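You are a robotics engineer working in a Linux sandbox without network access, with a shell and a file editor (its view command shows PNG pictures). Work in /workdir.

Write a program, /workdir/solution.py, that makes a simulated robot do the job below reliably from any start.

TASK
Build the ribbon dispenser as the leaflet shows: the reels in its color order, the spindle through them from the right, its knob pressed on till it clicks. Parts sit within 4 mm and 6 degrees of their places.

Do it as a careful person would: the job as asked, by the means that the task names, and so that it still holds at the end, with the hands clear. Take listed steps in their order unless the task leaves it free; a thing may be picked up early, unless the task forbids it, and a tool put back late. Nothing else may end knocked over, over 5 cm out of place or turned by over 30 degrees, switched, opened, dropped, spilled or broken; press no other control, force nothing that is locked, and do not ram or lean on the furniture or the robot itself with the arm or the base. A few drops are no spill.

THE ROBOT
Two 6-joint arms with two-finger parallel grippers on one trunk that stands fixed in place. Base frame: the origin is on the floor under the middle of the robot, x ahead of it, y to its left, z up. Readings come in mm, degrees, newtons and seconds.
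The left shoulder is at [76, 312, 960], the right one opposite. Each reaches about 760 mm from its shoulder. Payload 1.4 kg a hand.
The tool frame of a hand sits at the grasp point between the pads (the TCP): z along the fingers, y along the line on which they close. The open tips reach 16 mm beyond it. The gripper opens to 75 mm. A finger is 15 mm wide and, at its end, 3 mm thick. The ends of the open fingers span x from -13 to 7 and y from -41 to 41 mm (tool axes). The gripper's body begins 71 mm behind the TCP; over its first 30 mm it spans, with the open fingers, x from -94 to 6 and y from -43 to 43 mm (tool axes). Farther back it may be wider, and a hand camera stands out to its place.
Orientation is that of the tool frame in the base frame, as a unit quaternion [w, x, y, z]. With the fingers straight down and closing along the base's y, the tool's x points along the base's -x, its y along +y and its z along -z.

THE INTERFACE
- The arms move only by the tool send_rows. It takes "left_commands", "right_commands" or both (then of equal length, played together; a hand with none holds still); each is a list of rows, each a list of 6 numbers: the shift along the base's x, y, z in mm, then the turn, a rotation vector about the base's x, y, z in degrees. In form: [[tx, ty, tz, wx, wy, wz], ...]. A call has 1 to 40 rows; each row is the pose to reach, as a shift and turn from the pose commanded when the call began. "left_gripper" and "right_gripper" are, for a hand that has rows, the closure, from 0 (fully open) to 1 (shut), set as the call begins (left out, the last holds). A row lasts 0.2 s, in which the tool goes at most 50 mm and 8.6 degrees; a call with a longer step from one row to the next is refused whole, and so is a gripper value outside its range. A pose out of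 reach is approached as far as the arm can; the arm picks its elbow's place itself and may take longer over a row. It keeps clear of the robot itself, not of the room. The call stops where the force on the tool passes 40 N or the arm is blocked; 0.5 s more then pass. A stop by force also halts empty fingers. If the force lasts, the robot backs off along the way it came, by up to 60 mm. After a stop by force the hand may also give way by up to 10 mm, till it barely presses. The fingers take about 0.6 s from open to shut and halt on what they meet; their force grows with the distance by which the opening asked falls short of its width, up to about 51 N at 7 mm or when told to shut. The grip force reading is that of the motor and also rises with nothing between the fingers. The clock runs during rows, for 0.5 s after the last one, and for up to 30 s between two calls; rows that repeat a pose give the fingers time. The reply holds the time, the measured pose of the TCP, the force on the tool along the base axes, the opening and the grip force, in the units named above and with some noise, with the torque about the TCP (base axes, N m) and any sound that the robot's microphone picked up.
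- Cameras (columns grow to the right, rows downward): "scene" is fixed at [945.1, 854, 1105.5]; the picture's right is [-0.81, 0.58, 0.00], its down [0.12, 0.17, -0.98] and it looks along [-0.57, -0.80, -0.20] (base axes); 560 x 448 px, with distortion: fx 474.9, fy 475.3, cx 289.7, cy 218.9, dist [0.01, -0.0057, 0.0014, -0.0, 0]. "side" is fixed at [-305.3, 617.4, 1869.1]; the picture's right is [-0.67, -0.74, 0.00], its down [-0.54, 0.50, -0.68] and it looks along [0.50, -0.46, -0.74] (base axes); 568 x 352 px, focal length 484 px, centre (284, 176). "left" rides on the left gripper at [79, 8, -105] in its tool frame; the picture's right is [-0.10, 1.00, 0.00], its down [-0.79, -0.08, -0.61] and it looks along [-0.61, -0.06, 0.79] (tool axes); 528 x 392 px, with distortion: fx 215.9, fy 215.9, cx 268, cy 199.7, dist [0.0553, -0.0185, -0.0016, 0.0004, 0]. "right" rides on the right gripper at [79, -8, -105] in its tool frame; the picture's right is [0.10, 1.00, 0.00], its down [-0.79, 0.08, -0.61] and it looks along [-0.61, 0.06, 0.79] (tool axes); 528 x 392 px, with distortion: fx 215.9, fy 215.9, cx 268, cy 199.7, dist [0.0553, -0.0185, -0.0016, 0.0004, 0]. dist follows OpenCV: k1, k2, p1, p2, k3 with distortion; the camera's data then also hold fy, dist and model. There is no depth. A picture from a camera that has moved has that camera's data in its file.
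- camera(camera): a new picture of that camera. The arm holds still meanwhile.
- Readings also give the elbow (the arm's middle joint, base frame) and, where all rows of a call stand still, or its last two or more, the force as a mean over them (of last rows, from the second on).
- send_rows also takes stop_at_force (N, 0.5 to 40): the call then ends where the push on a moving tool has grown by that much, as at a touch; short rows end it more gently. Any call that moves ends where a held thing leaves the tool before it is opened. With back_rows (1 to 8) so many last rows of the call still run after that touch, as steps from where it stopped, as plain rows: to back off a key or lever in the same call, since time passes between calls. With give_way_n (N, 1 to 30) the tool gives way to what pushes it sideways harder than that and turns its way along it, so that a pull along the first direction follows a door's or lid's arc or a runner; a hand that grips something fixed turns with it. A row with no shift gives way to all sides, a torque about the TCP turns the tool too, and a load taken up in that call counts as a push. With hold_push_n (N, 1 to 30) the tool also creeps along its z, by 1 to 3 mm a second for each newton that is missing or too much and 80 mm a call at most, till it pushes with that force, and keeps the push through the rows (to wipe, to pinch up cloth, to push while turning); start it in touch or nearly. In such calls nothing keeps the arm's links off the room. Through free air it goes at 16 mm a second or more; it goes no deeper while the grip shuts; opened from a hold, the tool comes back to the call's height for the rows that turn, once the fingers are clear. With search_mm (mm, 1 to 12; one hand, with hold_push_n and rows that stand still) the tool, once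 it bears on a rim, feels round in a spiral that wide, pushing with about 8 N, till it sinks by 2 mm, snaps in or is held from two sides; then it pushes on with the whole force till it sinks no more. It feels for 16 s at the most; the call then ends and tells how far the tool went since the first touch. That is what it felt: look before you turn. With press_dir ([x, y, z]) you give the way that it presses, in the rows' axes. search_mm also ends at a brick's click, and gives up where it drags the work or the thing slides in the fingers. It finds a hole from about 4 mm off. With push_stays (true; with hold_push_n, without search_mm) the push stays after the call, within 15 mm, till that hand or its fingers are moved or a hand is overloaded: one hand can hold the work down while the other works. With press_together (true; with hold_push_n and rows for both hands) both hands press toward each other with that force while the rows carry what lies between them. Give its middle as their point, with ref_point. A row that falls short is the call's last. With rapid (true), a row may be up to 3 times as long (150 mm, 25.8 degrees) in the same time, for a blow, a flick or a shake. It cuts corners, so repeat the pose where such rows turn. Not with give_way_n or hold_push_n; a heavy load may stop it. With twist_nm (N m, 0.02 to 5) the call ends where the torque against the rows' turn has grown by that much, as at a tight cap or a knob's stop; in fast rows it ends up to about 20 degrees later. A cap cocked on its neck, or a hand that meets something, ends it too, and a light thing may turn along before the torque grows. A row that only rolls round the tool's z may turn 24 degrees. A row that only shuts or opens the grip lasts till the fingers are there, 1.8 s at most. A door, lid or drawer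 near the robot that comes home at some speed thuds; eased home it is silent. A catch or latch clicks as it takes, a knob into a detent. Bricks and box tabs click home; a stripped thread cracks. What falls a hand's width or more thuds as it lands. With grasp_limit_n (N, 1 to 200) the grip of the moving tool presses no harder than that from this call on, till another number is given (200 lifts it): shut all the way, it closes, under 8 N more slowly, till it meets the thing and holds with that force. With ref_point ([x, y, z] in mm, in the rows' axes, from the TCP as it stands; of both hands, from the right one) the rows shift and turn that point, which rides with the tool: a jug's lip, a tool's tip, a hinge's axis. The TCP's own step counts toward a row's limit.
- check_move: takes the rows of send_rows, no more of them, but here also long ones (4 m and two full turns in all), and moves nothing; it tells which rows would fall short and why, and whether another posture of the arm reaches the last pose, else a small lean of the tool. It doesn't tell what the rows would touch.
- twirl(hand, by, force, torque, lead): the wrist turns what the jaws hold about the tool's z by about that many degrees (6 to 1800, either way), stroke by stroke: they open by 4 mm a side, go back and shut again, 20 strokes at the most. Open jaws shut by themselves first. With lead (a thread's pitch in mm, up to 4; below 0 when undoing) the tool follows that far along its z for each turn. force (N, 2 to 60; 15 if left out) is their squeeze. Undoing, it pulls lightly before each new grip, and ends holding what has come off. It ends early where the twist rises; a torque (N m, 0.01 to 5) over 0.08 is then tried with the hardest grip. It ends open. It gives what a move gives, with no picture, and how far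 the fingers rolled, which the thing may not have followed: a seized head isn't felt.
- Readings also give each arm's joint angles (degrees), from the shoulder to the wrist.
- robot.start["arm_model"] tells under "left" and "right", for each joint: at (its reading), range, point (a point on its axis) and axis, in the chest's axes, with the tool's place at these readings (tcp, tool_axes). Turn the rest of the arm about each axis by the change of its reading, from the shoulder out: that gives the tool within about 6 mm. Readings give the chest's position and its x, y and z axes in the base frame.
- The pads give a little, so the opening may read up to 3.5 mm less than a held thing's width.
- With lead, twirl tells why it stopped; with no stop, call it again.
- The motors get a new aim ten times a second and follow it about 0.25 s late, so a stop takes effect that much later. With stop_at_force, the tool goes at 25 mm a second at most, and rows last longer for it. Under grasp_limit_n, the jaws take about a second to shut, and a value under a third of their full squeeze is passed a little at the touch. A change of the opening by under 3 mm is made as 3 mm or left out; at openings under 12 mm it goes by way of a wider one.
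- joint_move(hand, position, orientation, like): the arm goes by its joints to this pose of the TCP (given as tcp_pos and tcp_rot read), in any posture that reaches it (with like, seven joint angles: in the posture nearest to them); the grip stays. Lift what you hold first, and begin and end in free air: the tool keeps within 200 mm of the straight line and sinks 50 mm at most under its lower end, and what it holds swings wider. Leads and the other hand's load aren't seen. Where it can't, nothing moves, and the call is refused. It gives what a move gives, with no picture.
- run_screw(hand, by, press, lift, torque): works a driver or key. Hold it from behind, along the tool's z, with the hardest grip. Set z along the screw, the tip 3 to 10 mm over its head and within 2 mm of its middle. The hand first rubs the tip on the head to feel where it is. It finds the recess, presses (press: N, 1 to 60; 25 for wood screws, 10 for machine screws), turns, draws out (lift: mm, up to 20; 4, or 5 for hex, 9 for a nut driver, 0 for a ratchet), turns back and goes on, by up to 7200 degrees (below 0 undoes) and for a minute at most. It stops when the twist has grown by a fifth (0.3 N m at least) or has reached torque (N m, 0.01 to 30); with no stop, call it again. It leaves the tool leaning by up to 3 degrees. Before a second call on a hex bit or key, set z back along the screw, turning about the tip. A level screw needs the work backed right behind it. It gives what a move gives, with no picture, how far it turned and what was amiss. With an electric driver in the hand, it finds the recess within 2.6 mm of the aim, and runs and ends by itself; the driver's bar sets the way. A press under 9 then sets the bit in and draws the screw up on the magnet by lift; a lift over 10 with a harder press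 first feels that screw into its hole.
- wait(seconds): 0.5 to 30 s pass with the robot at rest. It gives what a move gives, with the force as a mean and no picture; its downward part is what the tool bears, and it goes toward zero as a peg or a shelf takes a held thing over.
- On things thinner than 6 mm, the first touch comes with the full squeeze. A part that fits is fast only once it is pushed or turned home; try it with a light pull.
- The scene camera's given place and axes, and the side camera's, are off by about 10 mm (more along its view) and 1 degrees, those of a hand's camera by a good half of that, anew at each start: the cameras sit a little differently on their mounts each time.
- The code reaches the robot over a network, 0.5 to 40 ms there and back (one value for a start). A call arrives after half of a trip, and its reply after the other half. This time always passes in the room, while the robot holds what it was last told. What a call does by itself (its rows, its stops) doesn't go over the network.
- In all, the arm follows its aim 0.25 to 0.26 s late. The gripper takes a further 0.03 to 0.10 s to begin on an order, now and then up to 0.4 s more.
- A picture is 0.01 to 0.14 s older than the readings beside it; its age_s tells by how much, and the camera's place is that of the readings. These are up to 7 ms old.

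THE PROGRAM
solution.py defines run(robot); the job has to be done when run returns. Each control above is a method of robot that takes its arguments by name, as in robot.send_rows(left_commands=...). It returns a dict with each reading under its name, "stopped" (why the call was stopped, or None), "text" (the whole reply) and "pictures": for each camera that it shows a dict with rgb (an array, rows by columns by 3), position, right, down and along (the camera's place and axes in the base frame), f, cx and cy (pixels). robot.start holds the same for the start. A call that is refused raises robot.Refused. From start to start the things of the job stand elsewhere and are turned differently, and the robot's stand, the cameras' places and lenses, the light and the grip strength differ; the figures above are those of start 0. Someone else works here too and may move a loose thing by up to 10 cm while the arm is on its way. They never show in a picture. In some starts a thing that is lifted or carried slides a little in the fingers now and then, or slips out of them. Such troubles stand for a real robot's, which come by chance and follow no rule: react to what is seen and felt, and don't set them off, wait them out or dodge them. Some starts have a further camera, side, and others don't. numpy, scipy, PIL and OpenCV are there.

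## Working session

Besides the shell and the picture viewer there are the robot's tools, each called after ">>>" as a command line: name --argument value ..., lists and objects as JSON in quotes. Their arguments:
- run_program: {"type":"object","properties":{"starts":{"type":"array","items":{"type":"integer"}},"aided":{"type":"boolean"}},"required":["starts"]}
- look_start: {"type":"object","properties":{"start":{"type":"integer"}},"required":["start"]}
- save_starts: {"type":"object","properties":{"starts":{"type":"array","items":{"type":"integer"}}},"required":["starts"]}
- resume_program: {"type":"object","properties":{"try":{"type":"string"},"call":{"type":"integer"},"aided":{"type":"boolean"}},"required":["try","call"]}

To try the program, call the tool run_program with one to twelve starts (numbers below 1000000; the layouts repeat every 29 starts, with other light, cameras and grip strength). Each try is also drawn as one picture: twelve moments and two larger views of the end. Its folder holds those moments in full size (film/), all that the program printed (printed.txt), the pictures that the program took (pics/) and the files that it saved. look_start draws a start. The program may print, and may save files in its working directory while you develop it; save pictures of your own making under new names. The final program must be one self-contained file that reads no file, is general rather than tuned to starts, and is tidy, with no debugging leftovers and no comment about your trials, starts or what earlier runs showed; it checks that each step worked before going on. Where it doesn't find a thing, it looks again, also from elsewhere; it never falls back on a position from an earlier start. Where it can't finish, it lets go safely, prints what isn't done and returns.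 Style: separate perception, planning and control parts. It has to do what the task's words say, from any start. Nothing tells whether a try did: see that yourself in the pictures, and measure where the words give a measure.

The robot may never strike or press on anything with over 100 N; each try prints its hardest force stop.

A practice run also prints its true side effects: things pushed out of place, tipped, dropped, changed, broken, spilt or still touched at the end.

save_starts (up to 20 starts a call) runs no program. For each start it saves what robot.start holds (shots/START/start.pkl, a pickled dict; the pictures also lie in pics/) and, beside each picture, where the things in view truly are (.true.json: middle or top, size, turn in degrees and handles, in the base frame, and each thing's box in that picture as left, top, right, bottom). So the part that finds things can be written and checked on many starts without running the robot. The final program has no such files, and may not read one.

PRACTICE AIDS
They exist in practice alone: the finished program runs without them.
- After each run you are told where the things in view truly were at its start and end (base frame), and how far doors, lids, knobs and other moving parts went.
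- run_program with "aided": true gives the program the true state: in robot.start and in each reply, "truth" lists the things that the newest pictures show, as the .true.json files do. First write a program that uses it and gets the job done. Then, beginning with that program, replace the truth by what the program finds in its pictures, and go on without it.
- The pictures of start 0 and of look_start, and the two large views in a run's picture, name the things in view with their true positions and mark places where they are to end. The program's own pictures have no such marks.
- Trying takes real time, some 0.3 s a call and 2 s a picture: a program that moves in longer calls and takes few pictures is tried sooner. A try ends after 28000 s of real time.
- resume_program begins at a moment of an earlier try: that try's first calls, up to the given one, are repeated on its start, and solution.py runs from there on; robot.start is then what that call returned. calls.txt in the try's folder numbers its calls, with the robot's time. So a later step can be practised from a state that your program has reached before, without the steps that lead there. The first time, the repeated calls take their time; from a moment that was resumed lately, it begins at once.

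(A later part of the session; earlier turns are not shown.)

```bash
cd /workdir; cat src/e_fitting.py src/f_calibration.py src/g_search.py
```

```text
def in_sight(picture, points, others):
    """Which points of the board frame the picture shows, with the hands and other things in the way."""
    local = apply(inverse(picture.pose), points)
    shown = (local[:, 2] > 20) & (norm(local[:, :2]) < 1.7 * local[:, 2]) & picture.inside(picture.pixels(local), 4)
    for shape, T in list(others) + picture.hands:
        if shown.any():
            back = inverse(T)
            shown[shown] = ~shape.hides(apply(back, origin(picture.pose)), apply(back, points[shown]), 1.5)
    return shown


class EdgeSearch:
    """The lines that a shape should show in a picture, and the picture's edges found across each of them."""

    STEP = 0.5

    def __init__(self, picture, shape, T, others, reach):
        rows = shape.outline(apply(inverse(T), origin(picture.pose)))
        rows = rows[in_sight(picture, apply(T, shape.edge[rows]), others)]
        points = apply(T, shape.edge[rows])
        self.uv = picture.project(points)
        gradient = np.stack([picture.project(points + 0.1 * axis) - self.uv for axis in np.eye(3)], -1) * 10
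        tangent = (gradient @ (shape.tangent[rows] @ T[:3, :3].T)[:, :, None])[..., 0]
        self.weight = np.minimum(norm(tangent) * shape.length[rows] / 3, 1)
        tangent = unit(tangent)
        self.across = tangent[:, ::-1] * [1, -1]
        slope = (self.across[:, None] @ gradient)[:, 0]
        self.jacobian = np.c_[slope, np.radians(np.cross(points - origin(T), slope))]
        steps = np.arange(-reach - 1.5, reach + 1.6, self.STEP)
        self.offset = self.strength = np.zeros((0, len(steps) - 4))
        if len(rows):
            self._find_edges(picture, steps, tangent)

    def _find_edges(self, picture, steps, tangent):
        line = self.uv[:, None] + steps[:, None] * self.across[:, None]
        profile = sum(picture.sample(picture.smooth, line + k * tangent[:, None]) for k in (-1.2, 0, 1.2)) / 3
        change = norm(profile[:, 2:] - profile[:, :-2])
        before, at, after = change[:, :-2], change[:, 1:-1], change[:, 2:]
        peak = (at > before) & (at >= after)
        self.offset = steps[2:-2] + peak * self.STEP * (after - before) / (2 * np.maximum(2 * at - before - after, 1e-6))
        contrast = at / (norm(profile[:, 2:-2]) + 40)
        self.strength = peak * contrast ** 2 / (contrast ** 2 + 0.08 ** 2)

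    def pull(self, step, blur):
        """For the shape moved by a small step: how surely each line point has an edge near it, and how far off that is."""
        miss = self.offset - (self.jacobian @ step)[:, None]
        vote = self.strength * np.exp(-0.5 * (miss / blur) ** 2)
        total = vote.sum(1)
        return self.weight * total / (total + 0.15), (vote * miss).sum(1) / np.maximum(total, 1e-9)


def stiffness(spread, axes=np.eye(3)):
    """The information matrix of a pose known to these spreads along and about the given axes."""
    both = np.kron(np.eye(2), axes[:3, :3])
    return both @ np.diag(1 / np.square(np.asarray(spread, float))) @ both.T


class Fit:
    """A shape's pose as the edges in some pictures give it, from a start near it and a prior belief."""

    def __init__(self, shape, start, pictures, others, prior, blurs=(3, 2, 1.2, 0.7), anchor=None):
        self.pose, anchor = start, start if anchor is None else anchor
        for blur in blurs:
            searches = [EdgeSearch(picture, shape, self.pose, others, np.ceil(2 * blur + 1)) for picture in pictures]
            J = np.vstack([search.jacobian for search in searches])
            step, away = np.zeros(6), difference(self.pose, anchor)
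            for _ in range(6):
                weight, miss = np.hstack([search.pull(step, blur) for search in searches])
                self.information = J.T @ (J * weight[:, None]) / max(blur, 1) ** 2 + prior
                step += np.linalg.solve(self.information, J.T @ (weight * miss) / max(blur, 1) ** 2 - prior @ (away + step))
            self.pose = nudged(self.pose, step)
        self.seen = sum(search.weight.sum() for search in searches)
        self.support = weight.sum() / max(self.seen, 1)
        self.spread = np.sqrt(np.diag(np.linalg.inv(self.information)))


def nominal_mount(side):
    """A hand camera's pose in its tool frame, as the robot's data sheet has it."""
    return pose([79.4, 7.6 * side, -105], frame([-0.6095, -0.0598 * side, 0.7905], [-0.7868, -0.0772 * side, -0.6124]))


# A picture with the arm's joint readings, and the way that each joint last moved.
Sight = namedtuple("Sight", "q way picture")


class ArmModel:
    """Where an arm's camera and fingers truly are over the board for its joint readings, learnt from located pictures.

    The unknowns are the robot's stand, the camera's mount, and each joint's offset, sag under weight and play.
    """

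    PRIOR = np.array([[300, 300, 60, 1, 1, 3], [5, 5, 8, 0.7, 0.7, 0.7], [2, 2, 2, 4, 2, 2], [0.5] * 6, [0.2] * 6], float)
    NOISE = np.repeat([0.4, 0.1], 3)
    ANY_SQUARE = np.array([1e3, 1e3, 0, 0, 0, 0])

    def __init__(self, side):
        self.side, self.first_stand = side, pose([-490, 40, -749])
        self.values = np.zeros((5, 6))
        self.samples = []
        self.local = (np.zeros(6), np.zeros(6))
        self._derive()

    def _derive(self):
        self.stand = nudged(np.eye(4), self.values[0]) @ self.first_stand
        self.mount = nominal_mount(self.side) @ nudged(np.eye(4), self.values[1])

    def _joint_error(self, q, way):
        return self.values[2] + self.values[3] * weight_torques(self.side, q) + self.values[4] * way

    def _near_error(self, q, way):
        """The joints' error, with what the newest picture left unexplained for postures near its own."""
        at, rest = self.local
        return self._joint_error(q, way) + rest * np.exp(-((q - at) ** 2).sum(-1, keepdims=True) / 800)

    def frames(self, q, way=0):
        """The true frames of the joints and, last, of the tool."""
        return self.stand @ chain(self.side, q + self._near_error(q, way))

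    def camera(self, q, way):
        return self.frames(q, way)[6] @ self.mount

    def joints_for(self, tool, way=0):
        """The readings at which the tool truly has these poses."""
        true = joints_for(self.side, inverse(self.stand) @ tool)[0]
        return true - self._near_error(true - self._joint_error(true, way), way)

    def room(self, tool):
        """By how many degrees the joints stay within their range at these poses, both truly and as they read."""
        true, room = joints_for(self.side, inverse(self.stand) @ tool)
        return np.minimum(room, joint_room(true - self._joint_error(np.array([0, 20, 110, 0, 90, 0.0]), 0)))

    def _jacobian(self, q, way):
        frames = self.stand @ chain(self.side, q + self._joint_error(q, way))
        camera = frames[:, 6] @ self.mount
        at, own = origin(camera)[:, None], np.swapaxes(camera[:, :3, :3], 1, 2)
        joints = twist(*joint_lines(self.side, frames), at)
        board = np.broadcast_to(np.eye(3), own.shape)
        columns = [np.concatenate([board, 0 * board], -1), twist(0 * at, board, at), np.concatenate([own, 0 * own], -1),
                   twist(at, own, at + 0 * own), joints, joints * weight_torques(self.side, q)[..., None], joints * way[..., None]]
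        return camera, np.swapaxes(np.concatenate(columns, 1), 1, 2)

    def _sample(self, sight, doubt=0):
        return sight.q, sight.way, sight.picture.pose, np.hypot(self.NOISE, 3 * sight.picture.spread) + doubt

    def _refit(self):
        q, way, seen, noise = map(np.array, zip(*self.samples))
        prior = 1 / self.PRIOR.ravel()
        for round_ in range(4):
            camera, J = self._jacobian(q, way)
            miss = difference(seen, camera) / noise
            trust = (1 + (miss ** 2).mean(1) / 9 * (round_ > 1)) ** -0.5
            A = np.vstack([(J * (trust[:, None] / noise)[..., None]).reshape(-1, 30), np.diag(prior)])
            b = np.r_[(miss * trust[:, None]).ravel(), -prior * self.values.ravel()]
            self.values = self.values + np.linalg.lstsq(A, b, rcond=None)[0].reshape(5, 6)
            self._derive()

    def calibrate(self, sights):
        """Learns the arm from its first pictures: from their lean and height, then from their squares, one by one.

        Gives the costs of the whole squares by which the board may still be miscounted.
        """
        grids = {}
        for k, sight in 2 * list(enumerate(sights)):
            if k not in grids:
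                lines = locate(sight.picture, self.camera(sight.q, sight.way), 7.5 if len(grids) < 3 else 3.0)
                if sight.picture.located:
                    grids[k] = lines
                    self.samples.append(self._sample(sight, self.ANY_SQUARE))
                    self._refit()
        for row, k in enumerate(grids):
            sights[k].picture.pose = on_nearest_square(sights[k].picture.pose, self.camera(sights[k].q, sights[k].way))
            self.samples[row] = self._sample(sights[k])
            self._refit()
        return sum(np.minimum(lines.square_costs(lines.picture.pose), 60) for lines in grids.values())

    def shift_board(self, shift):
        self.first_stand = shifted(self.first_stand, shift)
        self.samples = [(q, way, shifted(camera, shift), noise) for q, way, camera, noise in self.samples]
        self._refit()

    def learn(self, sight):
        """Refines the model by a located picture, and makes it agree with that one as far as it is sharp."""
        self.samples = [s for s in self.samples if abs(s[0] - sight.q).max() > 2 or abs(s[1] - sight.way).max() > 0.5]
        self.samples = self.samples[-120:] + [self._sample(sight)]
        self._refit()
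        true = joints_for(self.side, inverse(self.stand) @ sight.picture.pose @ inverse(self.mount))[0]
        self.local = (sight.q, true - sight.q - self._joint_error(sight.q, sight.way))


def agree_on_squares(models, costs):
    """The shifts of the two arms' boards that fit the mat's rim and bold lines best and put both on one trunk."""
    apart = np.subtract(*(apply(model.stand, [60, 0, 960]) for model in models))
    shifts = np.zeros((2, 3))
    for axis in (0, 1):
        total = costs[0][axis][:, None] + costs[1][axis] + ((apart[axis] + GRID * (SQUARES[:, None] - SQUARES)) / 10) ** 2
        shifts[:, axis] = GRID * SQUARES[list(np.unravel_index(np.argmin(total), total.shape))]
    return shifts
def agreement(shape, T, pictures, others):
    """How well the pictures' colours agree with a shape at a pose (-1 to 1), and how much of it they show."""
    points, normals = apply(T, shape.skin - 0.8 * shape.normal), shape.normal @ T[:3, :3].T
    total = seen = 0
    for picture in pictures:
        facing = (unit(origin(picture.pose) - points) * normals).sum(1)
        rows = np.flatnonzero(facing > 0.25)
        rows = rows[in_sight(picture, points[rows] + 2.5 * normals[rows], others)]
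        total += facing[rows] @ AFFINITY[shape.colour[rows], picture.lookup(picture.colours, picture.project(points[rows]))]
        seen += facing[rows].sum()
    return total / max(seen, 1), seen / len(points)


class Search:
    """Looks for one kind of part among the pixels that no known thing explains, in whatever pose it lies."""

    FIELD = np.mgrid[-200:320:7, -520:480:7, 0:1].reshape(3, -1).T.astype(float)
    LEVELS = (-3, 8, 18, 35, 55)
    RIM = [(Shape([(box(x, y, [TABLE_TOP, 0]), "wood")], skin_step=60), np.eye(4)) for s in (1, -1) for x, y in
           [([154 * s, 160 * s], [y, y + 120]) for y in range(-420, 420, 120)] + [([x, x + 80], [414 * s, 420 * s]) for x in range(-160, 160, 80)]]

    def __init__(self, kind, pictures, known):
        self.kind, self.pictures, self.known = kind, pictures, known
        self.random = np.random.default_rng(len(pictures))
        shape = kind.shape
        main, rest = np.flatnonzero(shape.colour == kind.colour), np.flatnonzero(shape.colour != kind.colour)
        self.rows = np.r_[self.random.permutation(main)[:70], self.random.permutation(rest)[:50]]
        self.layer = (shape.colour[self.rows] != kind.colour).astype(int)
        self.marked = shape.skin[main]
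        self.evidence = [self._evidence(picture) for picture in pictures]

    def _evidence(self, picture):
        """What each pixel says for the part's colour and for grey. Known things and wide areas of one colour say nothing."""
        free = ~picture.covered(self.known + picture.hands + self.RIM)
        layers = []
        for colour, size in ((self.kind.colour, norm(self.marked.std(0))), (COLOURS.index("grey"), 15)):
            says = (AFFINITY[colour][picture.colours] * free).astype(np.float32)
            around = cv2.blur(cv2.blur((says > 0).astype(np.float32), (int(3 * size),) * 2), (int(3 * size),) * 2)
            layers.append(np.where(says > 0, says * np.clip(2 - 2.5 * around, 0, 1), says))
        return np.dstack(layers + [free.astype(np.float32)])

    def _shown(self, k, points):
        """The evidence of one picture at points of the board frame, and whether it has any."""
        picture = self.pictures[k]
        local = apply(inverse(picture.pose), points)
        uv = picture.pixels(local)
        inside = picture.inside(uv) & (norm(local[..., :2]) < 1.7 * local[..., 2]) & (local[..., 2] < 600)
        return picture.lookup(self.evidence[k], uv) * inside[..., None]

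    def seeds(self):
        """Points of space that have the part's colour in most of the pictures that show them."""
        points = np.vstack([self.FIELD + z * EZ for z in self.LEVELS])
        points = points[(LEAFLET.distance(points) > 0) & ((points[:, 2] < 20) | (abs(points[:, :2]) < MAT_HALF).all(1))]
        evidence = sum(self._shown(k, points) for k in range(len(self.pictures)))
        share = evidence[:, 0] / (evidence[:, 2] + 1.5)
        best = np.argsort(-share)[:1500]
        return points[best[share[best] > max(0.1, 0.4 * share.max())]]

    def scores(self, poses):
        shape = self.kind.shape
        points = apply(poses, (shape.skin - 0.8 * shape.normal)[self.rows])
        normals = shape.normal[self.rows] @ np.swapaxes(poses[:, :3, :3], 1, 2)
        total = np.zeros(len(poses))
        for k, picture in enumerate(self.pictures):
            rows = np.flatnonzero(self._shown(k, points[:, ::20])[..., 2].any(1))
            says = self._shown(k, points[rows])[:, np.arange(len(self.rows)), self.layer]
            total[rows] += (np.maximum((unit(origin(picture.pose) - points[rows]) * normals[rows]).sum(-1), 0) * says).sum(1)
        floor = np.where((abs(points[..., :2]) < MAT_HALF + 6).all(-1), 0, TABLE_TOP)
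        lowest = (points[..., 2] - floor).min(1)
        unlikely = np.clip(np.maximum(-lowest - 1, (lowest - 3) / 20) / 10, 0, 0.5) + (LEAFLET.distance(origin(poses)) < -10)
        return total - abs(total) * unlikely

    def guesses(self, seeds, count=2500):
        random, rests = self.random, self.kind.rests
        poses = turn(EZ, random.uniform(0, 360, count)) @ rests[random.integers(len(rests), size=count)]
        loose = random.random((count, 1)) < 0.3
        poses = nudged(poses, random.normal(size=(count, 6)) * [0, 0, 0, 15, 15, 0] * loose)
        marks = apply(poses, self.marked[random.integers(len(self.marked), size=(count, 1))])[:, 0]
        return shifted(poses, (seeds[random.integers(len(seeds), size=count)] - marks) * np.where(loose, 1, [1, 1, 0]))

    def candidates(self):
        """A few unlike poses that explain the colours best."""
        seeds = self.seeds()
        if not len(seeds):
            return []
        poses = self.guesses(seeds)
        scores = self.scores(poses)
        poses = self._unlike(poses[np.argsort(-scores)[:400]], 24, 0.4)
        lever = 60 / self.kind.shape.radius
        for size in (7, 5, 4, 3.5, 3, 2, 1.5, 1):
            steps = self.random.normal(size=(len(poses), 30, 6)) * size * [1, 1, 0.5, lever, lever, lever]
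            steps *= self.random.random(steps.shape) < 0.6
            steps[:, 0] = 0
            if size == 4:
                steps = np.outer(np.arange(0, 360, 3), np.r_[0 * EZ, EZ]) + 0 * steps[:, :1]
            tries = nudged(poses[:, None], steps)
            scores = self.scores(tries.reshape(-1, 4, 4)).reshape(len(poses), -1)
            poses = tries[np.arange(len(poses)), scores.argmax(1)][np.argsort(-scores.max(1))][:4 + int(4 * size)]
        return self._unlike(poses, 4, 0.3)

    def _unlike(self, poses, count, share):
        shape, kept = self.kind.shape, []
        for T in poses:
            if len(kept) < count and all(apart(self.kind, T, other) > share * min(shape.radius, 40) for other in kept):
                kept.append(T)
        return np.array(kept)

    def best(self):
        """The pose that colours and edges both bear out best, or None."""
        found = []
        for T in self.candidates():
            pictures = nearest_pictures(self.pictures, self.kind.shape, T, self.known)
            if pictures:
                found.append(Finding(self.kind, T, pictures, self.known))
        best = max(found, key=lambda f: f.worth, default=None)
        if best is None:
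            return None
        for step in np.vstack([np.eye(3), -np.eye(3)]) * 5:
            again = Finding(self.kind, best.pose @ pose(step), best.pictures, self.known, (2, 1.2, 0.7))
            best = again if again.worth > best.worth + 0.01 else best
        return facing(self.kind, best.pose, self.pictures, self.known) if best.sure else None


class Finding:
    """The fit of a part that no hand holds, level on the mat if it nearly is, and how well the pictures bear it out."""

    def __init__(self, kind, T, pictures, others, blurs=(3, 2, 1.2, 0.7), spread=(5, 5, 2, 5, 5, 8)):
        fit = Fit(kind.shape, T, pictures, others, stiffness(spread), blurs)
        level = resting_near(kind, fit.pose)
        if level is not None:
            fit = Fit(kind.shape, level, pictures, others, stiffness([5, 5, 0.05, 0.05, 0.05, 8]), blurs[-2:])
        self.pose, self.pictures, self.support = fit.pose, pictures, fit.support
        self.colours, self.seen = agreement(kind.shape, fit.pose, pictures, others)
        self.worth = (self.colours + 2 * self.support) * self.seen ** 0.1
        self.sure = self.colours > 0.2 and self.support > 0.35 and self.seen > 0.05


def hole_contrast(T, pictures, others, depth, radius):
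    """How much darker the middle of a face across a part's z is than a ring round it; None if no picture shows it."""
    normal = T[:3, 2] * np.sign(depth)
    middle, ring = (apply(T, circle(r, depth, 8)) for r in (1.2, radius))
    contrasts = []
    for picture in pictures:
        if unit(origin(picture.pose) - middle[0]) @ normal > 0.35 and in_sight(picture, middle + 3 * normal, others).all():
            dark, light = (np.median(picture.sample(picture.smooth, picture.project(points)[None]).mean(2)) + 5 for points in (middle, ring))
            contrasts.append(np.log(light / dark))
    return np.median(contrasts) if contrasts else None


def facing(kind, T, pictures, others):
    """Of two poses with nearly the same outline, the right one: by the knob's hole, and as the posts stand in their holders."""
    if kind is KNOB_KIND:
        pictures = nearest_pictures(pictures, KNOB, T, others)
        ends = [hole_contrast(T, pictures, others, depth, 7.5) for depth in (-10, 10)]
        votes = [0 if contrast is None else contrast - 0.15 for contrast in ends]
        return T @ turn(EX, 180) if votes[1] > votes[0] else T
    if kind is POST_KIND and T[2, 2] > 0.7 and T[1, 1] < 0:
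        return T @ turn(EZ, 180)
    return T


def apart(kind, A, B):
    """How far the farthest corner of a part lies from where it would at the other pose."""
    corners = kind.shape.corners[::1 + len(kind.shape.corners) // 24]
    return norm(apply(kind.nearest(A, B), corners) - apply(B, corners)).max()


def nearest_pictures(pictures, shape, T, others, count=5):
    """The pictures that show a thing largest."""
    points = apply(T, shape.skin[::1 + len(shape.skin) // 20])
    worth = np.array([in_sight(p, points, others).mean() / norm(origin(p.pose) - points.mean(0)) ** 2 for p in pictures])
    return [pictures[k] for k in np.argsort(-worth)[:count] if worth[k] > 0]


def resting_near(kind, T):
    """The pose in which a part would rest level on the mat nearest to T, or None if it leans or lies on something."""
    for rest in kind.rests:
        alike = T @ kind.symmetries
        up = (alike[:, :3, :3] @ rest[2, :3])[np.argmax(alike[:, 2, :3] @ rest[2, :3])]
        if kind.round:
            axis = T[:3, 2] * [1, 1, 0] if abs(rest[2, 2]) < 0.5 else 0 * EZ
            level = turn_onto(T[:3, 2], unit(axis) + EZ * rest[2, 2] * (1 if axis.any() else np.sign(T[2, 2] * rest[2, 2])))
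        else:
            level = turn_onto(up, EZ)
        lever = min(kind.shape.radius, 60)
        if np.radians(norm(rotvec(level))) * lever < 2.5 and abs(T[2, 3] - rest[2, 3]) < 2.5:
            return pose([*T[:2, 3], rest[2, 3]], level @ T[:3, :3])
    return None
```

```bash
cd /workdir; cat src/h_planning.py src/i_transfer.py
```

```text
# ======================================================================================
# Planning: keeping clear, routes, viewpoints, and how each part gets to its seat
# ======================================================================================

# A shape to keep clear of, with an extra margin for what is not known about it.
Obstacle = namedtuple("Obstacle", "shape pose margin")

BENCH = [Obstacle(Shape([(corners, "grey")], skin_step=400), np.eye(4), margin) for corners, margin in (
    (box([-160, 160], [-420, 420], [-60, 0]), 0), (box([-215, 900], [-900, 900], [-90, TABLE_TOP]), 0),
    (box([0, 500], [460, 900], [TABLE_TOP, 90]), 5), (box([230, 600], [-900, -480], [TABLE_TOP, 15]), 0))] + [Obstacle(LEAFLET, np.eye(4), 3)]
TRUNK = Shape([(box([-200, 140], [-400, 400], [780, 860]), "grey")]
              + [(lathe((35, 860), (35, 1000), count=8) + [60, 300 * side, 0], "grey") for side in (1, -1)], skin_step=200)
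FAR = 30.0


def aimed(place, yaw=0, tilt=0, roll=0):
    """A tool pose with the fingers down, tilted away from the robot, swung round by yaw and rolled about the fingers."""
    return shifted(turn(EZ, yaw) @ turn(EY, -tilt) @ turn(EZ, roll) @ turn(EY, 180), place)


def backed(tool, distance):
    return tool @ pose(-distance * EZ)


def hand_bodies(tool, opening):
    """The shapes of a hand; what lies farther from the fingertips is less sure to be where it is meant to be."""
    return [Obstacle(shape, T, 0 if shape in FINGERS.values() else 6) for shape, T in hand_shapes(tool, opening)]


def arm_bodies(arm, q, opening, load=None):
    """The shapes of an arm at one set of joint angles or at many, with a part in its hand."""
    frames = arm.model.frames(q)
    tool = frames[..., 6, :, :]
    links = [Obstacle(WRIST_LINK, frames[..., 3, :, :], 6), Obstacle(FOREARM_LINK, frames[..., 2, :, :], 6)]
    return hand_bodies(tool, opening) + links + ([Obstacle(load.shape, tool @ load.in_hand, 0)] if load else [])


def clearance(bodies, obstacles):
    """For bodies that each have a stack of poses: how far they keep from the obstacles at each, up to about FAR."""
    count = len(bodies[0].pose)
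    gaps = np.full(count, FAR)
    middles = np.array([apply(body.pose, [body.shape.middle])[:, 0] for body in bodies])
    reach = np.array([body.shape.radius + body.margin for body in bodies])[:, None]
    for shape, T, margin in obstacles if count else ():
        back = inverse(T)
        least = shape.distance(apply(back, middles), 400.0) - reach - margin
        for k in np.flatnonzero((least < gaps).any(1)):
            rows = np.flatnonzero((least[k] < gaps) & (gaps > -4))
            if len(rows):
                margins = margin + bodies[k].margin
                distances = shape.distance(apply(back @ bodies[k].pose[rows], bodies[k].shape.cloud), FAR + margins)
                gaps[rows] = np.minimum(gaps[rows], distances.min(1) - margins)
    return gaps


def shortfall(value, least, wanted):
    """A cost that is nothing from the wanted value up, grows below it, and is endless under the least."""
    return np.where(value < least, np.inf, 3 * np.clip((wanted - value) / (wanted - least), 0, 1) ** 2)


class Planner:
    """Plans moves for the rig's arms among the things of the kit."""

    def __init__(self, rig, kit):
        self.rig, self.kit = rig, kit
        self.random = np.random.default_rng(0)

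    def obstacles(self, arm, *without):
        """What an arm has to keep clear of, but for the other arm and some parts. Seated reels give a little."""
        parts = [part for part in [self.kit.base] + self.kit.parts if part.lies is not None and not part.holder and part not in without]
        return ([Obstacle(part.shape, part.lies, -3 if part.seated and part in self.kit.reels else 0) for part in parts]
                + [Obstacle(shape, np.eye(4), 0) for shape in FIXTURES] + BENCH + [Obstacle(TRUNK, arm.model.stand, 14)])

    def other_arm(self, arm, margin=6):
        other = self.rig.other(arm)
        return [body._replace(margin=body.margin + margin) for body in arm_bodies(other, other.q, other.opening, other.load)]

    def rest(self, arm):
        """Joint angles at which an arm is out of the way."""
        return joints_for(arm.side, aimed([300, 380 * arm.side, 1020], 0, 15))[0]

    def _leg_is_clear(self, arm, start, end, obstacles, ends):
        """Whether a straight line in joint space keeps clear; near the route's ends it needs no more room than they have."""
        tools = chain(arm.side, np.linspace(start, end, 5))[:, 6]
        count = int(max(norm(np.diff(origin(tools), axis=0)).sum() / 14, abs(end - start).max() / 4)) + 2
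        q = np.linspace(start, end, count)
        bodies = arm_bodies(arm, q, arm.opening, arm.load)
        need = np.min([np.minimum(gap - 1 + 0.1 * norm(origin(bodies[2].pose) - place), 16) for place, gap in ends], 0)
        return (clearance(bodies, obstacles) >= need).all()

    def route(self, arm, goal):
        """Corners in joint space of a clear way to the goal, or None."""
        obstacles = self.obstacles(arm) + self.other_arm(arm)
        both = np.array([arm.q, goal])
        bodies = arm_bodies(arm, both, arm.opening, arm.load)
        tools, gaps = bodies[2].pose, clearance(bodies, obstacles)
        if gaps[1] < 0:
            return None
        ends = list(zip(origin(tools), gaps))

        def beside(k):
            poses = np.array([shifted(backed(tools[k], back), up * EZ) for back, up in ((0, 40), (40, 20), (0, 90), (60, 80), (30, 160))])
            return [[]] + [[q] for q in arm.model.joints_for(poses)[arm.model.room(poses) > 2]]

        middles = both.mean(0) + self.random.normal(size=(25, 6)) * [20, 20, 20, 30, 25, 40]
        middles = [[q] for q in np.vstack([self.rest(arm), middles]) if joint_room(q) > 5]
        ways = [first + middle + last + [goal] for first in beside(0) for last in beside(1) for middle in [[]] + middles]
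        ways.sort(key=lambda way: abs(np.diff([arm.q] + way, axis=0) * [3, 3, 3, 1, 1, 0.5]).max(1).sum() + 15 * len(way))
        known = {}
        for way in ways:
            legs = [(a.tobytes() + b.tobytes(), a, b) for a, b in zip([arm.q] + way, way)]
            if all(known.get(key, True) for key, _, _ in legs) and len(known) < 250:
                for key, a, b in legs:
                    if key not in known:
                        known[key] = self._leg_is_clear(arm, a, b, obstacles, ends)
                    if not known[key]:
                        break
                else:
                    return way
        return None

    def viewpoints(self, arm, points, hiding, beside=(), obstacles=None, downward=40):
        """Joint angles, best first, from which an arm's camera sees these points near and from another side than the eyes beside."""
        middle = points.mean(0)
        size = norm(points - middle).max()
        azimuth, height, distance = np.radians(np.mgrid[0:360:15, 15:80:12, 0:3].reshape(3, -1))
        distance = max(185, 2.2 * size) + np.degrees(distance) * 55
        outward = np.c_[np.cos(azimuth) * np.cos(height), np.sin(azimuth) * np.cos(height), np.sin(height)]
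        eyes = middle + outward * distance[:, None]
        offs = np.array([turn(EZ, roll) @ turn(EY, aside) @ turn(EX, -off) for roll in (0, -35, 35) for aside in (0, -18, 18) for off in (17, 26)])
        tools = pose(eyes, frame(-outward, EZ))[:, None] @ offs @ inverse(arm.model.mount)
        room = arm.model.room(tools)
        cost = shortfall(room, 4, 12) / 6 + np.log(distance / 185)[:, None] * 2 + ((np.degrees(height) - downward) / 35)[:, None] ** 2
        cost += np.linspace(0, 0.2, len(offs))
        for k in np.flatnonzero(np.isfinite(cost).any(1)):
            hidden = np.zeros(len(points), bool)
            for shape, T in hiding:
                hidden |= shape.hides(apply(inverse(T), eyes[k]), apply(inverse(T), points), 2)
            alike = max([1 - np.sin(np.radians(angle_between(outward[k], eye - middle))) for eye in beside], default=0)
            cost[k] += 4 * hidden.mean() + 2.5 * alike
        order = np.argsort(cost, axis=None)[:min(np.isfinite(cost).sum(), 480)]
        obstacles = self.obstacles(arm) + self.other_arm(arm) if obstacles is None else obstacles
        for first in range(0, len(order), 40):
            q = arm.model.joints_for(tools.reshape(-1, 4, 4)[order[first:first + 40]])
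            yield from q[clearance(arm_bodies(arm, q, arm.opening), obstacles) > 14]
# An arm with one of its grasps on a part, and what it costs to come by it or to finish with it.
Hold = namedtuple("Hold", "arm grasp cost")

STAND_OFF = 45.0
LIFT = 30.0


def open_width(grasp, spare=22):
    return min(grasp.width + spare, 75)


class Transfer:
    """Chooses how a part gets to its seat: with one grasp, or changed from hand to hand or by way of the mat."""

    def __init__(self, planner, part):
        self.planner, self.part, self.kind, self.kit = planner, part, part.kind, planner.kit
        self.arms = planner.rig.arms
        self.obstacles = {arm: planner.obstacles(arm, part) for arm in self.arms}
        self.grasps = [grasp._replace(tool=alike @ grasp.tool) for grasp in self.kind.grasps for alike in self.kind.symmetries]

    def _strain(self, arm, ways, openings, wanted=6.0, keep=None):
        """What it costs an arm to pass through each row of tool poses, for nearness to its joints' ends and to things."""
        cost = shortfall(arm.model.room(ways).min(1), 1.5, 11)
        rows = np.argsort(cost)[:min(np.isfinite(cost).sum(), keep or len(cost))]
        cost[np.setdiff1d(np.arange(len(cost)), rows)] = np.inf
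        for step in range(ways.shape[1]):
            rows = rows[np.isfinite(cost[rows])]
            bodies = arm_bodies(arm, arm.model.joints_for(ways[rows, step]), openings[rows])
            cost[rows] += shortfall(clearance(bodies, self.obstacles[arm]), 0.5, wanted) / (1 + step)
        return cost

    def _take_cost(self, arm, tools, grasps):
        ways = np.stack([tools, backed(tools, STAND_OFF), shifted(tools, self.way_out())], 1)
        return self._strain(arm, ways, np.array([open_width(grasp) for grasp in grasps]))

    def way_out(self):
        """The shift that frees the part from where it lies: back along its way in if it is on that, else up."""
        way_in = self.kit.base.lies[:3, :3] @ self.kind.way_in
        short, aside = progress(self.kit, self.part, self.part.pose)
        return -way_in * (self.kind.entry - short + 15) if aside < 5 and short < self.kind.entry and way_in[2] > -0.5 else LIFT * EZ

    def seat_way(self, tools):
        """For poses of the tool with the part at home: those, and the poses on the way in and after letting go."""
        way_in = self.kit.base.lies[:3, :3] @ self.kind.way_in
        return np.stack([tools, shifted(tools, -way_in * (self.kind.entry + self.kind.lead)), shifted(tools, -way_in * self.kind.entry / 2),
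                         backed(tools, 30)], -3)

    def _seat_cost(self, arm, tools, grasps):
        return self._strain(arm, self.seat_way(tools), np.array([grasp.width + 4 for grasp in grasps]))

    def _holds(self, T, cost_of, count=40):
        """The best holds on the part at a pose."""
        holds = []
        for arm in self.arms:
            costs = cost_of(arm, T @ np.array([grasp.tool for grasp in self.grasps]), self.grasps) + [grasp.cost for grasp in self.grasps]
            holds += [Hold(arm, self.grasps[k], costs[k]) for k in np.argsort(costs)[:count] if np.isfinite(costs[k])]
        return holds

    def _alike(self, holds):
        """The best of the holds that only the part's symmetry tells apart."""
        best = {}
        for hold in sorted(holds, key=lambda hold: hold.cost):
            best.setdefault((hold.arm, self._family(hold.grasp)), hold)
        return list(best.values())

    def _family(self, grasp):
        return min(tuple(np.round(T[:3].ravel(), 1) + 0.0) for T in self.kind.symmetries @ grasp.tool)

    def _spread(self, holds):
        return [hold._replace(grasp=hold.grasp._replace(tool=T)) for hold in holds for T in self.kind.symmetries @ hold.grasp.tool]

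    def seat_for(self, arm, grasp):
        """The best pose of the tool with the part at home, and its cost."""
        tools = self.kit.home(self.part) @ self.kind.symmetries @ grasp.tool
        costs = self._seat_cost(arm, tools, [grasp] * len(tools))
        return tools[np.argmin(costs)], costs.min()

    def _air_stations(self, count=1500):
        """Poses of the part at which it may change hands, low over the mat, and their costs."""
        random = self.planner.random
        places = apply(self.arms[0].model.stand, random.uniform([340, -130, 749 + 95], [470, 130, 749 + 200], (count, 3)))
        places[:, 0] = np.clip(places[:, 0], -100, 20)
        poses = pose(places, Rotation.random(count, rng=random).as_matrix())
        return poses, places[:, 2] / 200

    def _mat_stations(self):
        """Poses in which the part may be laid on a free piece of the mat, and their costs."""
        places = np.mgrid[-100:101:40, -320:321:40, 0:1].reshape(3, -1).T
        rests = [rest for rest in self.kind.rests if rest[2, 3] < 12.5 and (self.kind is not KNOB_KIND or abs(rest[2, 2]) > 0.5)]
        poses = (shifted(turn(EZ, np.arange(0, 360, 20.0))[:, None], places).reshape(-1, 1, 4, 4) @ np.array(rests)).reshape(-1, 4, 4)
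        poses = poses[(abs(apply(poses, self.kind.shape.corners[::5])[..., :2]) < MAT_HALF - 15).all((1, 2))]
        poses = poses[self.planner.random.permutation(len(poses))[:1500]]
        bench = {id(obstacle) for obstacle in BENCH}
        gaps = clearance([Obstacle(self.kind.shape, poses, 0)], [o for o in self.obstacles[self.arms[0]] if id(o) not in bench])
        return poses[gaps > 15], shortfall(gaps[gaps > 15], 15, FAR) / 3 + 2.5

    def _reach(self, holds, stations, air):
        """What each hold costs at each station as far as the joints and the mat tell."""
        table = np.zeros((len(holds), len(stations)))
        for k, hold in enumerate(holds):
            tools = stations @ hold.grasp.tool
            table[k] = shortfall(hold.arm.model.room(tools), 5, 16)
            lowest = np.min([apply(T, shape.corners)[..., 2].min(1) - margin for shape, T, margin in hand_bodies(tools, hold.grasp.width + 10)], 0)
            table[k] += shortfall(lowest, 15, 35) if air else shortfall(lowest, 0.5, 4)
            table[k] += np.maximum((tools @ hold.arm.model.mount)[:, 2, 2] + 0.6, 0) * 2
        return table

    def _hands_apart(self, giver, takers):
        """What it costs to have one hand on the part while each of some others comes for it, or the first draws back."""
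        tools = np.array([taker.grasp.tool for taker in takers])
        openings = np.array([open_width(taker.grasp) for taker in takers])
        held = hand_bodies(giver.grasp.tool, giver.grasp.width) + hand_bodies(backed(giver.grasp.tool, 10), open_width(giver.grasp, 14))[:2]
        gaps = clearance(hand_bodies(tools, openings), held)
        near = gaps > 0
        gaps[near] = np.minimum(gaps[near], clearance(hand_bodies(tools[near], np.array([t.grasp.width for t in takers])[near])[:2], held))
        return shortfall(gaps, 3, 18)

    def _station_cost(self, giver, taker, station, air):
        """The full cost of one change of hold."""
        give, take = station @ giver.grasp.tool, station @ taker.grasp.tool
        raised = give if air else shifted(give, LIFT * EZ)
        cost = self._strain(giver.arm, np.array([[give, backed(give, STAND_OFF), raised]]), np.array([open_width(giver.grasp, 14)]), 20 if air else 6)
        raised = take if air else shifted(take, LIFT * EZ)
        cost += self._strain(taker.arm, np.array([[take, backed(take, STAND_OFF), raised]]), np.array([open_width(taker.grasp)]), 20 if air else 6)
        if air and np.isfinite(cost[0]):
            standing = arm_bodies(giver.arm, giver.arm.model.joints_for(give), giver.grasp.width)
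            coming = arm_bodies(taker.arm, taker.arm.model.joints_for(np.array([take, backed(take, STAND_OFF)])), open_width(taker.grasp))
            cost += shortfall(clearance(coming[2:], standing[2:]).min(), 12, FAR)
            cost += shortfall(clearance([Obstacle(self.kind.shape, station[None], 0)], self.obstacles[giver.arm]), 15, FAR)
        return cost[0]

    def _changes(self, givers, takers):
        """The cheapest changes of hold at first sight, as (cost, giver, taker, station, in the air)."""
        options = []
        for air, (stations, costs) in ((True, self._air_stations()), (False, self._mat_stations())):
            give, take = self._reach(givers, stations, air), None
            usable = np.isfinite(give).any(0)
            stations, costs, give = stations[usable], costs[usable], give[:, usable]
            take = self._reach(takers, stations, air) + np.array([taker.cost for taker in takers])[:, None]
            for giver, row in zip(givers, give):
                total = giver.cost + row + costs + take
                if air:
                    rows = [k for k, taker in enumerate(takers) if taker.arm is not giver.arm and np.isfinite(total[k]).any()]
                    apart_cost = np.full(len(takers), np.inf)
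                    apart_cost[rows] = self._hands_apart(giver, [takers[k] for k in rows]) if rows else 0
                    total += apart_cost[:, None]
                for k, s in zip(*np.unravel_index(np.argsort(total, axis=None)[:12], total.shape)):
                    if np.isfinite(total[k, s]):
                        options.append((total[k, s], total[k, s] - row[s] - take[k, s] + takers[k].cost, giver, takers[k], stations[s], air))
        return sorted(options, key=lambda option: option[0])

    def _best_change(self, givers, takers):
        best = (np.inf,)
        for k, (rough, fixed, giver, taker, station, air) in enumerate(self._changes(givers, takers)[:60] if givers and takers else ()):
            if rough < best[0] or k < 8:
                best = min(best, (max(rough, fixed + self._station_cost(giver, taker, station, air)), giver, taker, station, air), key=lambda b: b[0])
        return best

    def plan(self):
        """The next hold and what follows it: (hold, None) to go straight to the seat, or (hold, (taker, station, in the air))."""
        part = self.part
        if part.holder:
            starts = [Hold(part.holder, part.grasp._replace(tool=inverse(part.in_hand)), 0)]
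        else:
            starts = self._alike(self._holds(part.lies, self._take_cost))
        if not starts:
            raise Setback(f"the {part.name} can't be taken where it lies")
        finals = self._alike(self._holds(self.kit.home(part), self._seat_cost))
        if part is self.kit.knob:
            finals = [hold for hold in finals if hold.arm.side > 0 and not hold.grasp.flat]
        seat_costs = {(hold.arm, self._family(hold.grasp)): hold.cost - hold.grasp.cost for hold in finals}
        if part.holder:
            allowed = any(hold.arm is part.holder and hold.grasp.flat == part.grasp.flat for hold in finals)
            direct = [(self.seat_for(*starts[0][:2])[1] if allowed else np.inf, starts[0])]
        else:
            direct = [(hold.cost + seat_costs.get((hold.arm, self._family(hold.grasp)), np.inf), hold) for hold in starts]
        cost, hold = min(direct, key=lambda option: option[0])
        if cost < 4.5:
            return hold, None, cost
        starts = sorted(starts, key=lambda hold: hold.cost)[:16]
        finals = sorted(finals, key=lambda hold: hold.cost)[:max(4, 100 // len(self.kind.symmetries))]
        change = self._best_change(starts, self._spread(finals))
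        if np.isfinite(cost) and cost < change[0] + 2:
            return hold, None, cost
        if not np.isfinite(change[0]):
            change = self._best_change(starts, self._spread(self._between(finals)))
        if not np.isfinite(change[0]):
            raise Setback(f"no way is found for the {part.name}")
        return change[1], change[2:], change[0]

    def _between(self, finals):
        """Holds from which one more change leads to a final one."""
        picks = self.planner.random.permutation(len(self.kind.grasps))[:40]
        holds = [Hold(arm, self.kind.grasps[k], self.kind.grasps[k].cost) for arm in self.arms for k in picks]
        best = {}
        for rough, _, giver, *_ in self._changes(holds, self._spread(finals[:8])):
            best.setdefault(id(giver), giver._replace(cost=rough))
        return list(best.values())[:max(4, 100 // len(self.kind.symmetries))]


def progress(kit, part, T):
    """How far a part at a pose is short of home along its way in, and how far its tips are beside that way."""
    home = part.kind.nearest(kit.home(part), T)
    way_in = kit.base.lies[:3, :3] @ part.kind.way_in
    miss = apply(home, part.kind.tips) - apply(T, part.kind.tips)
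    return (miss @ way_in).mean(), norm(np.cross(miss, way_in)).max()
```

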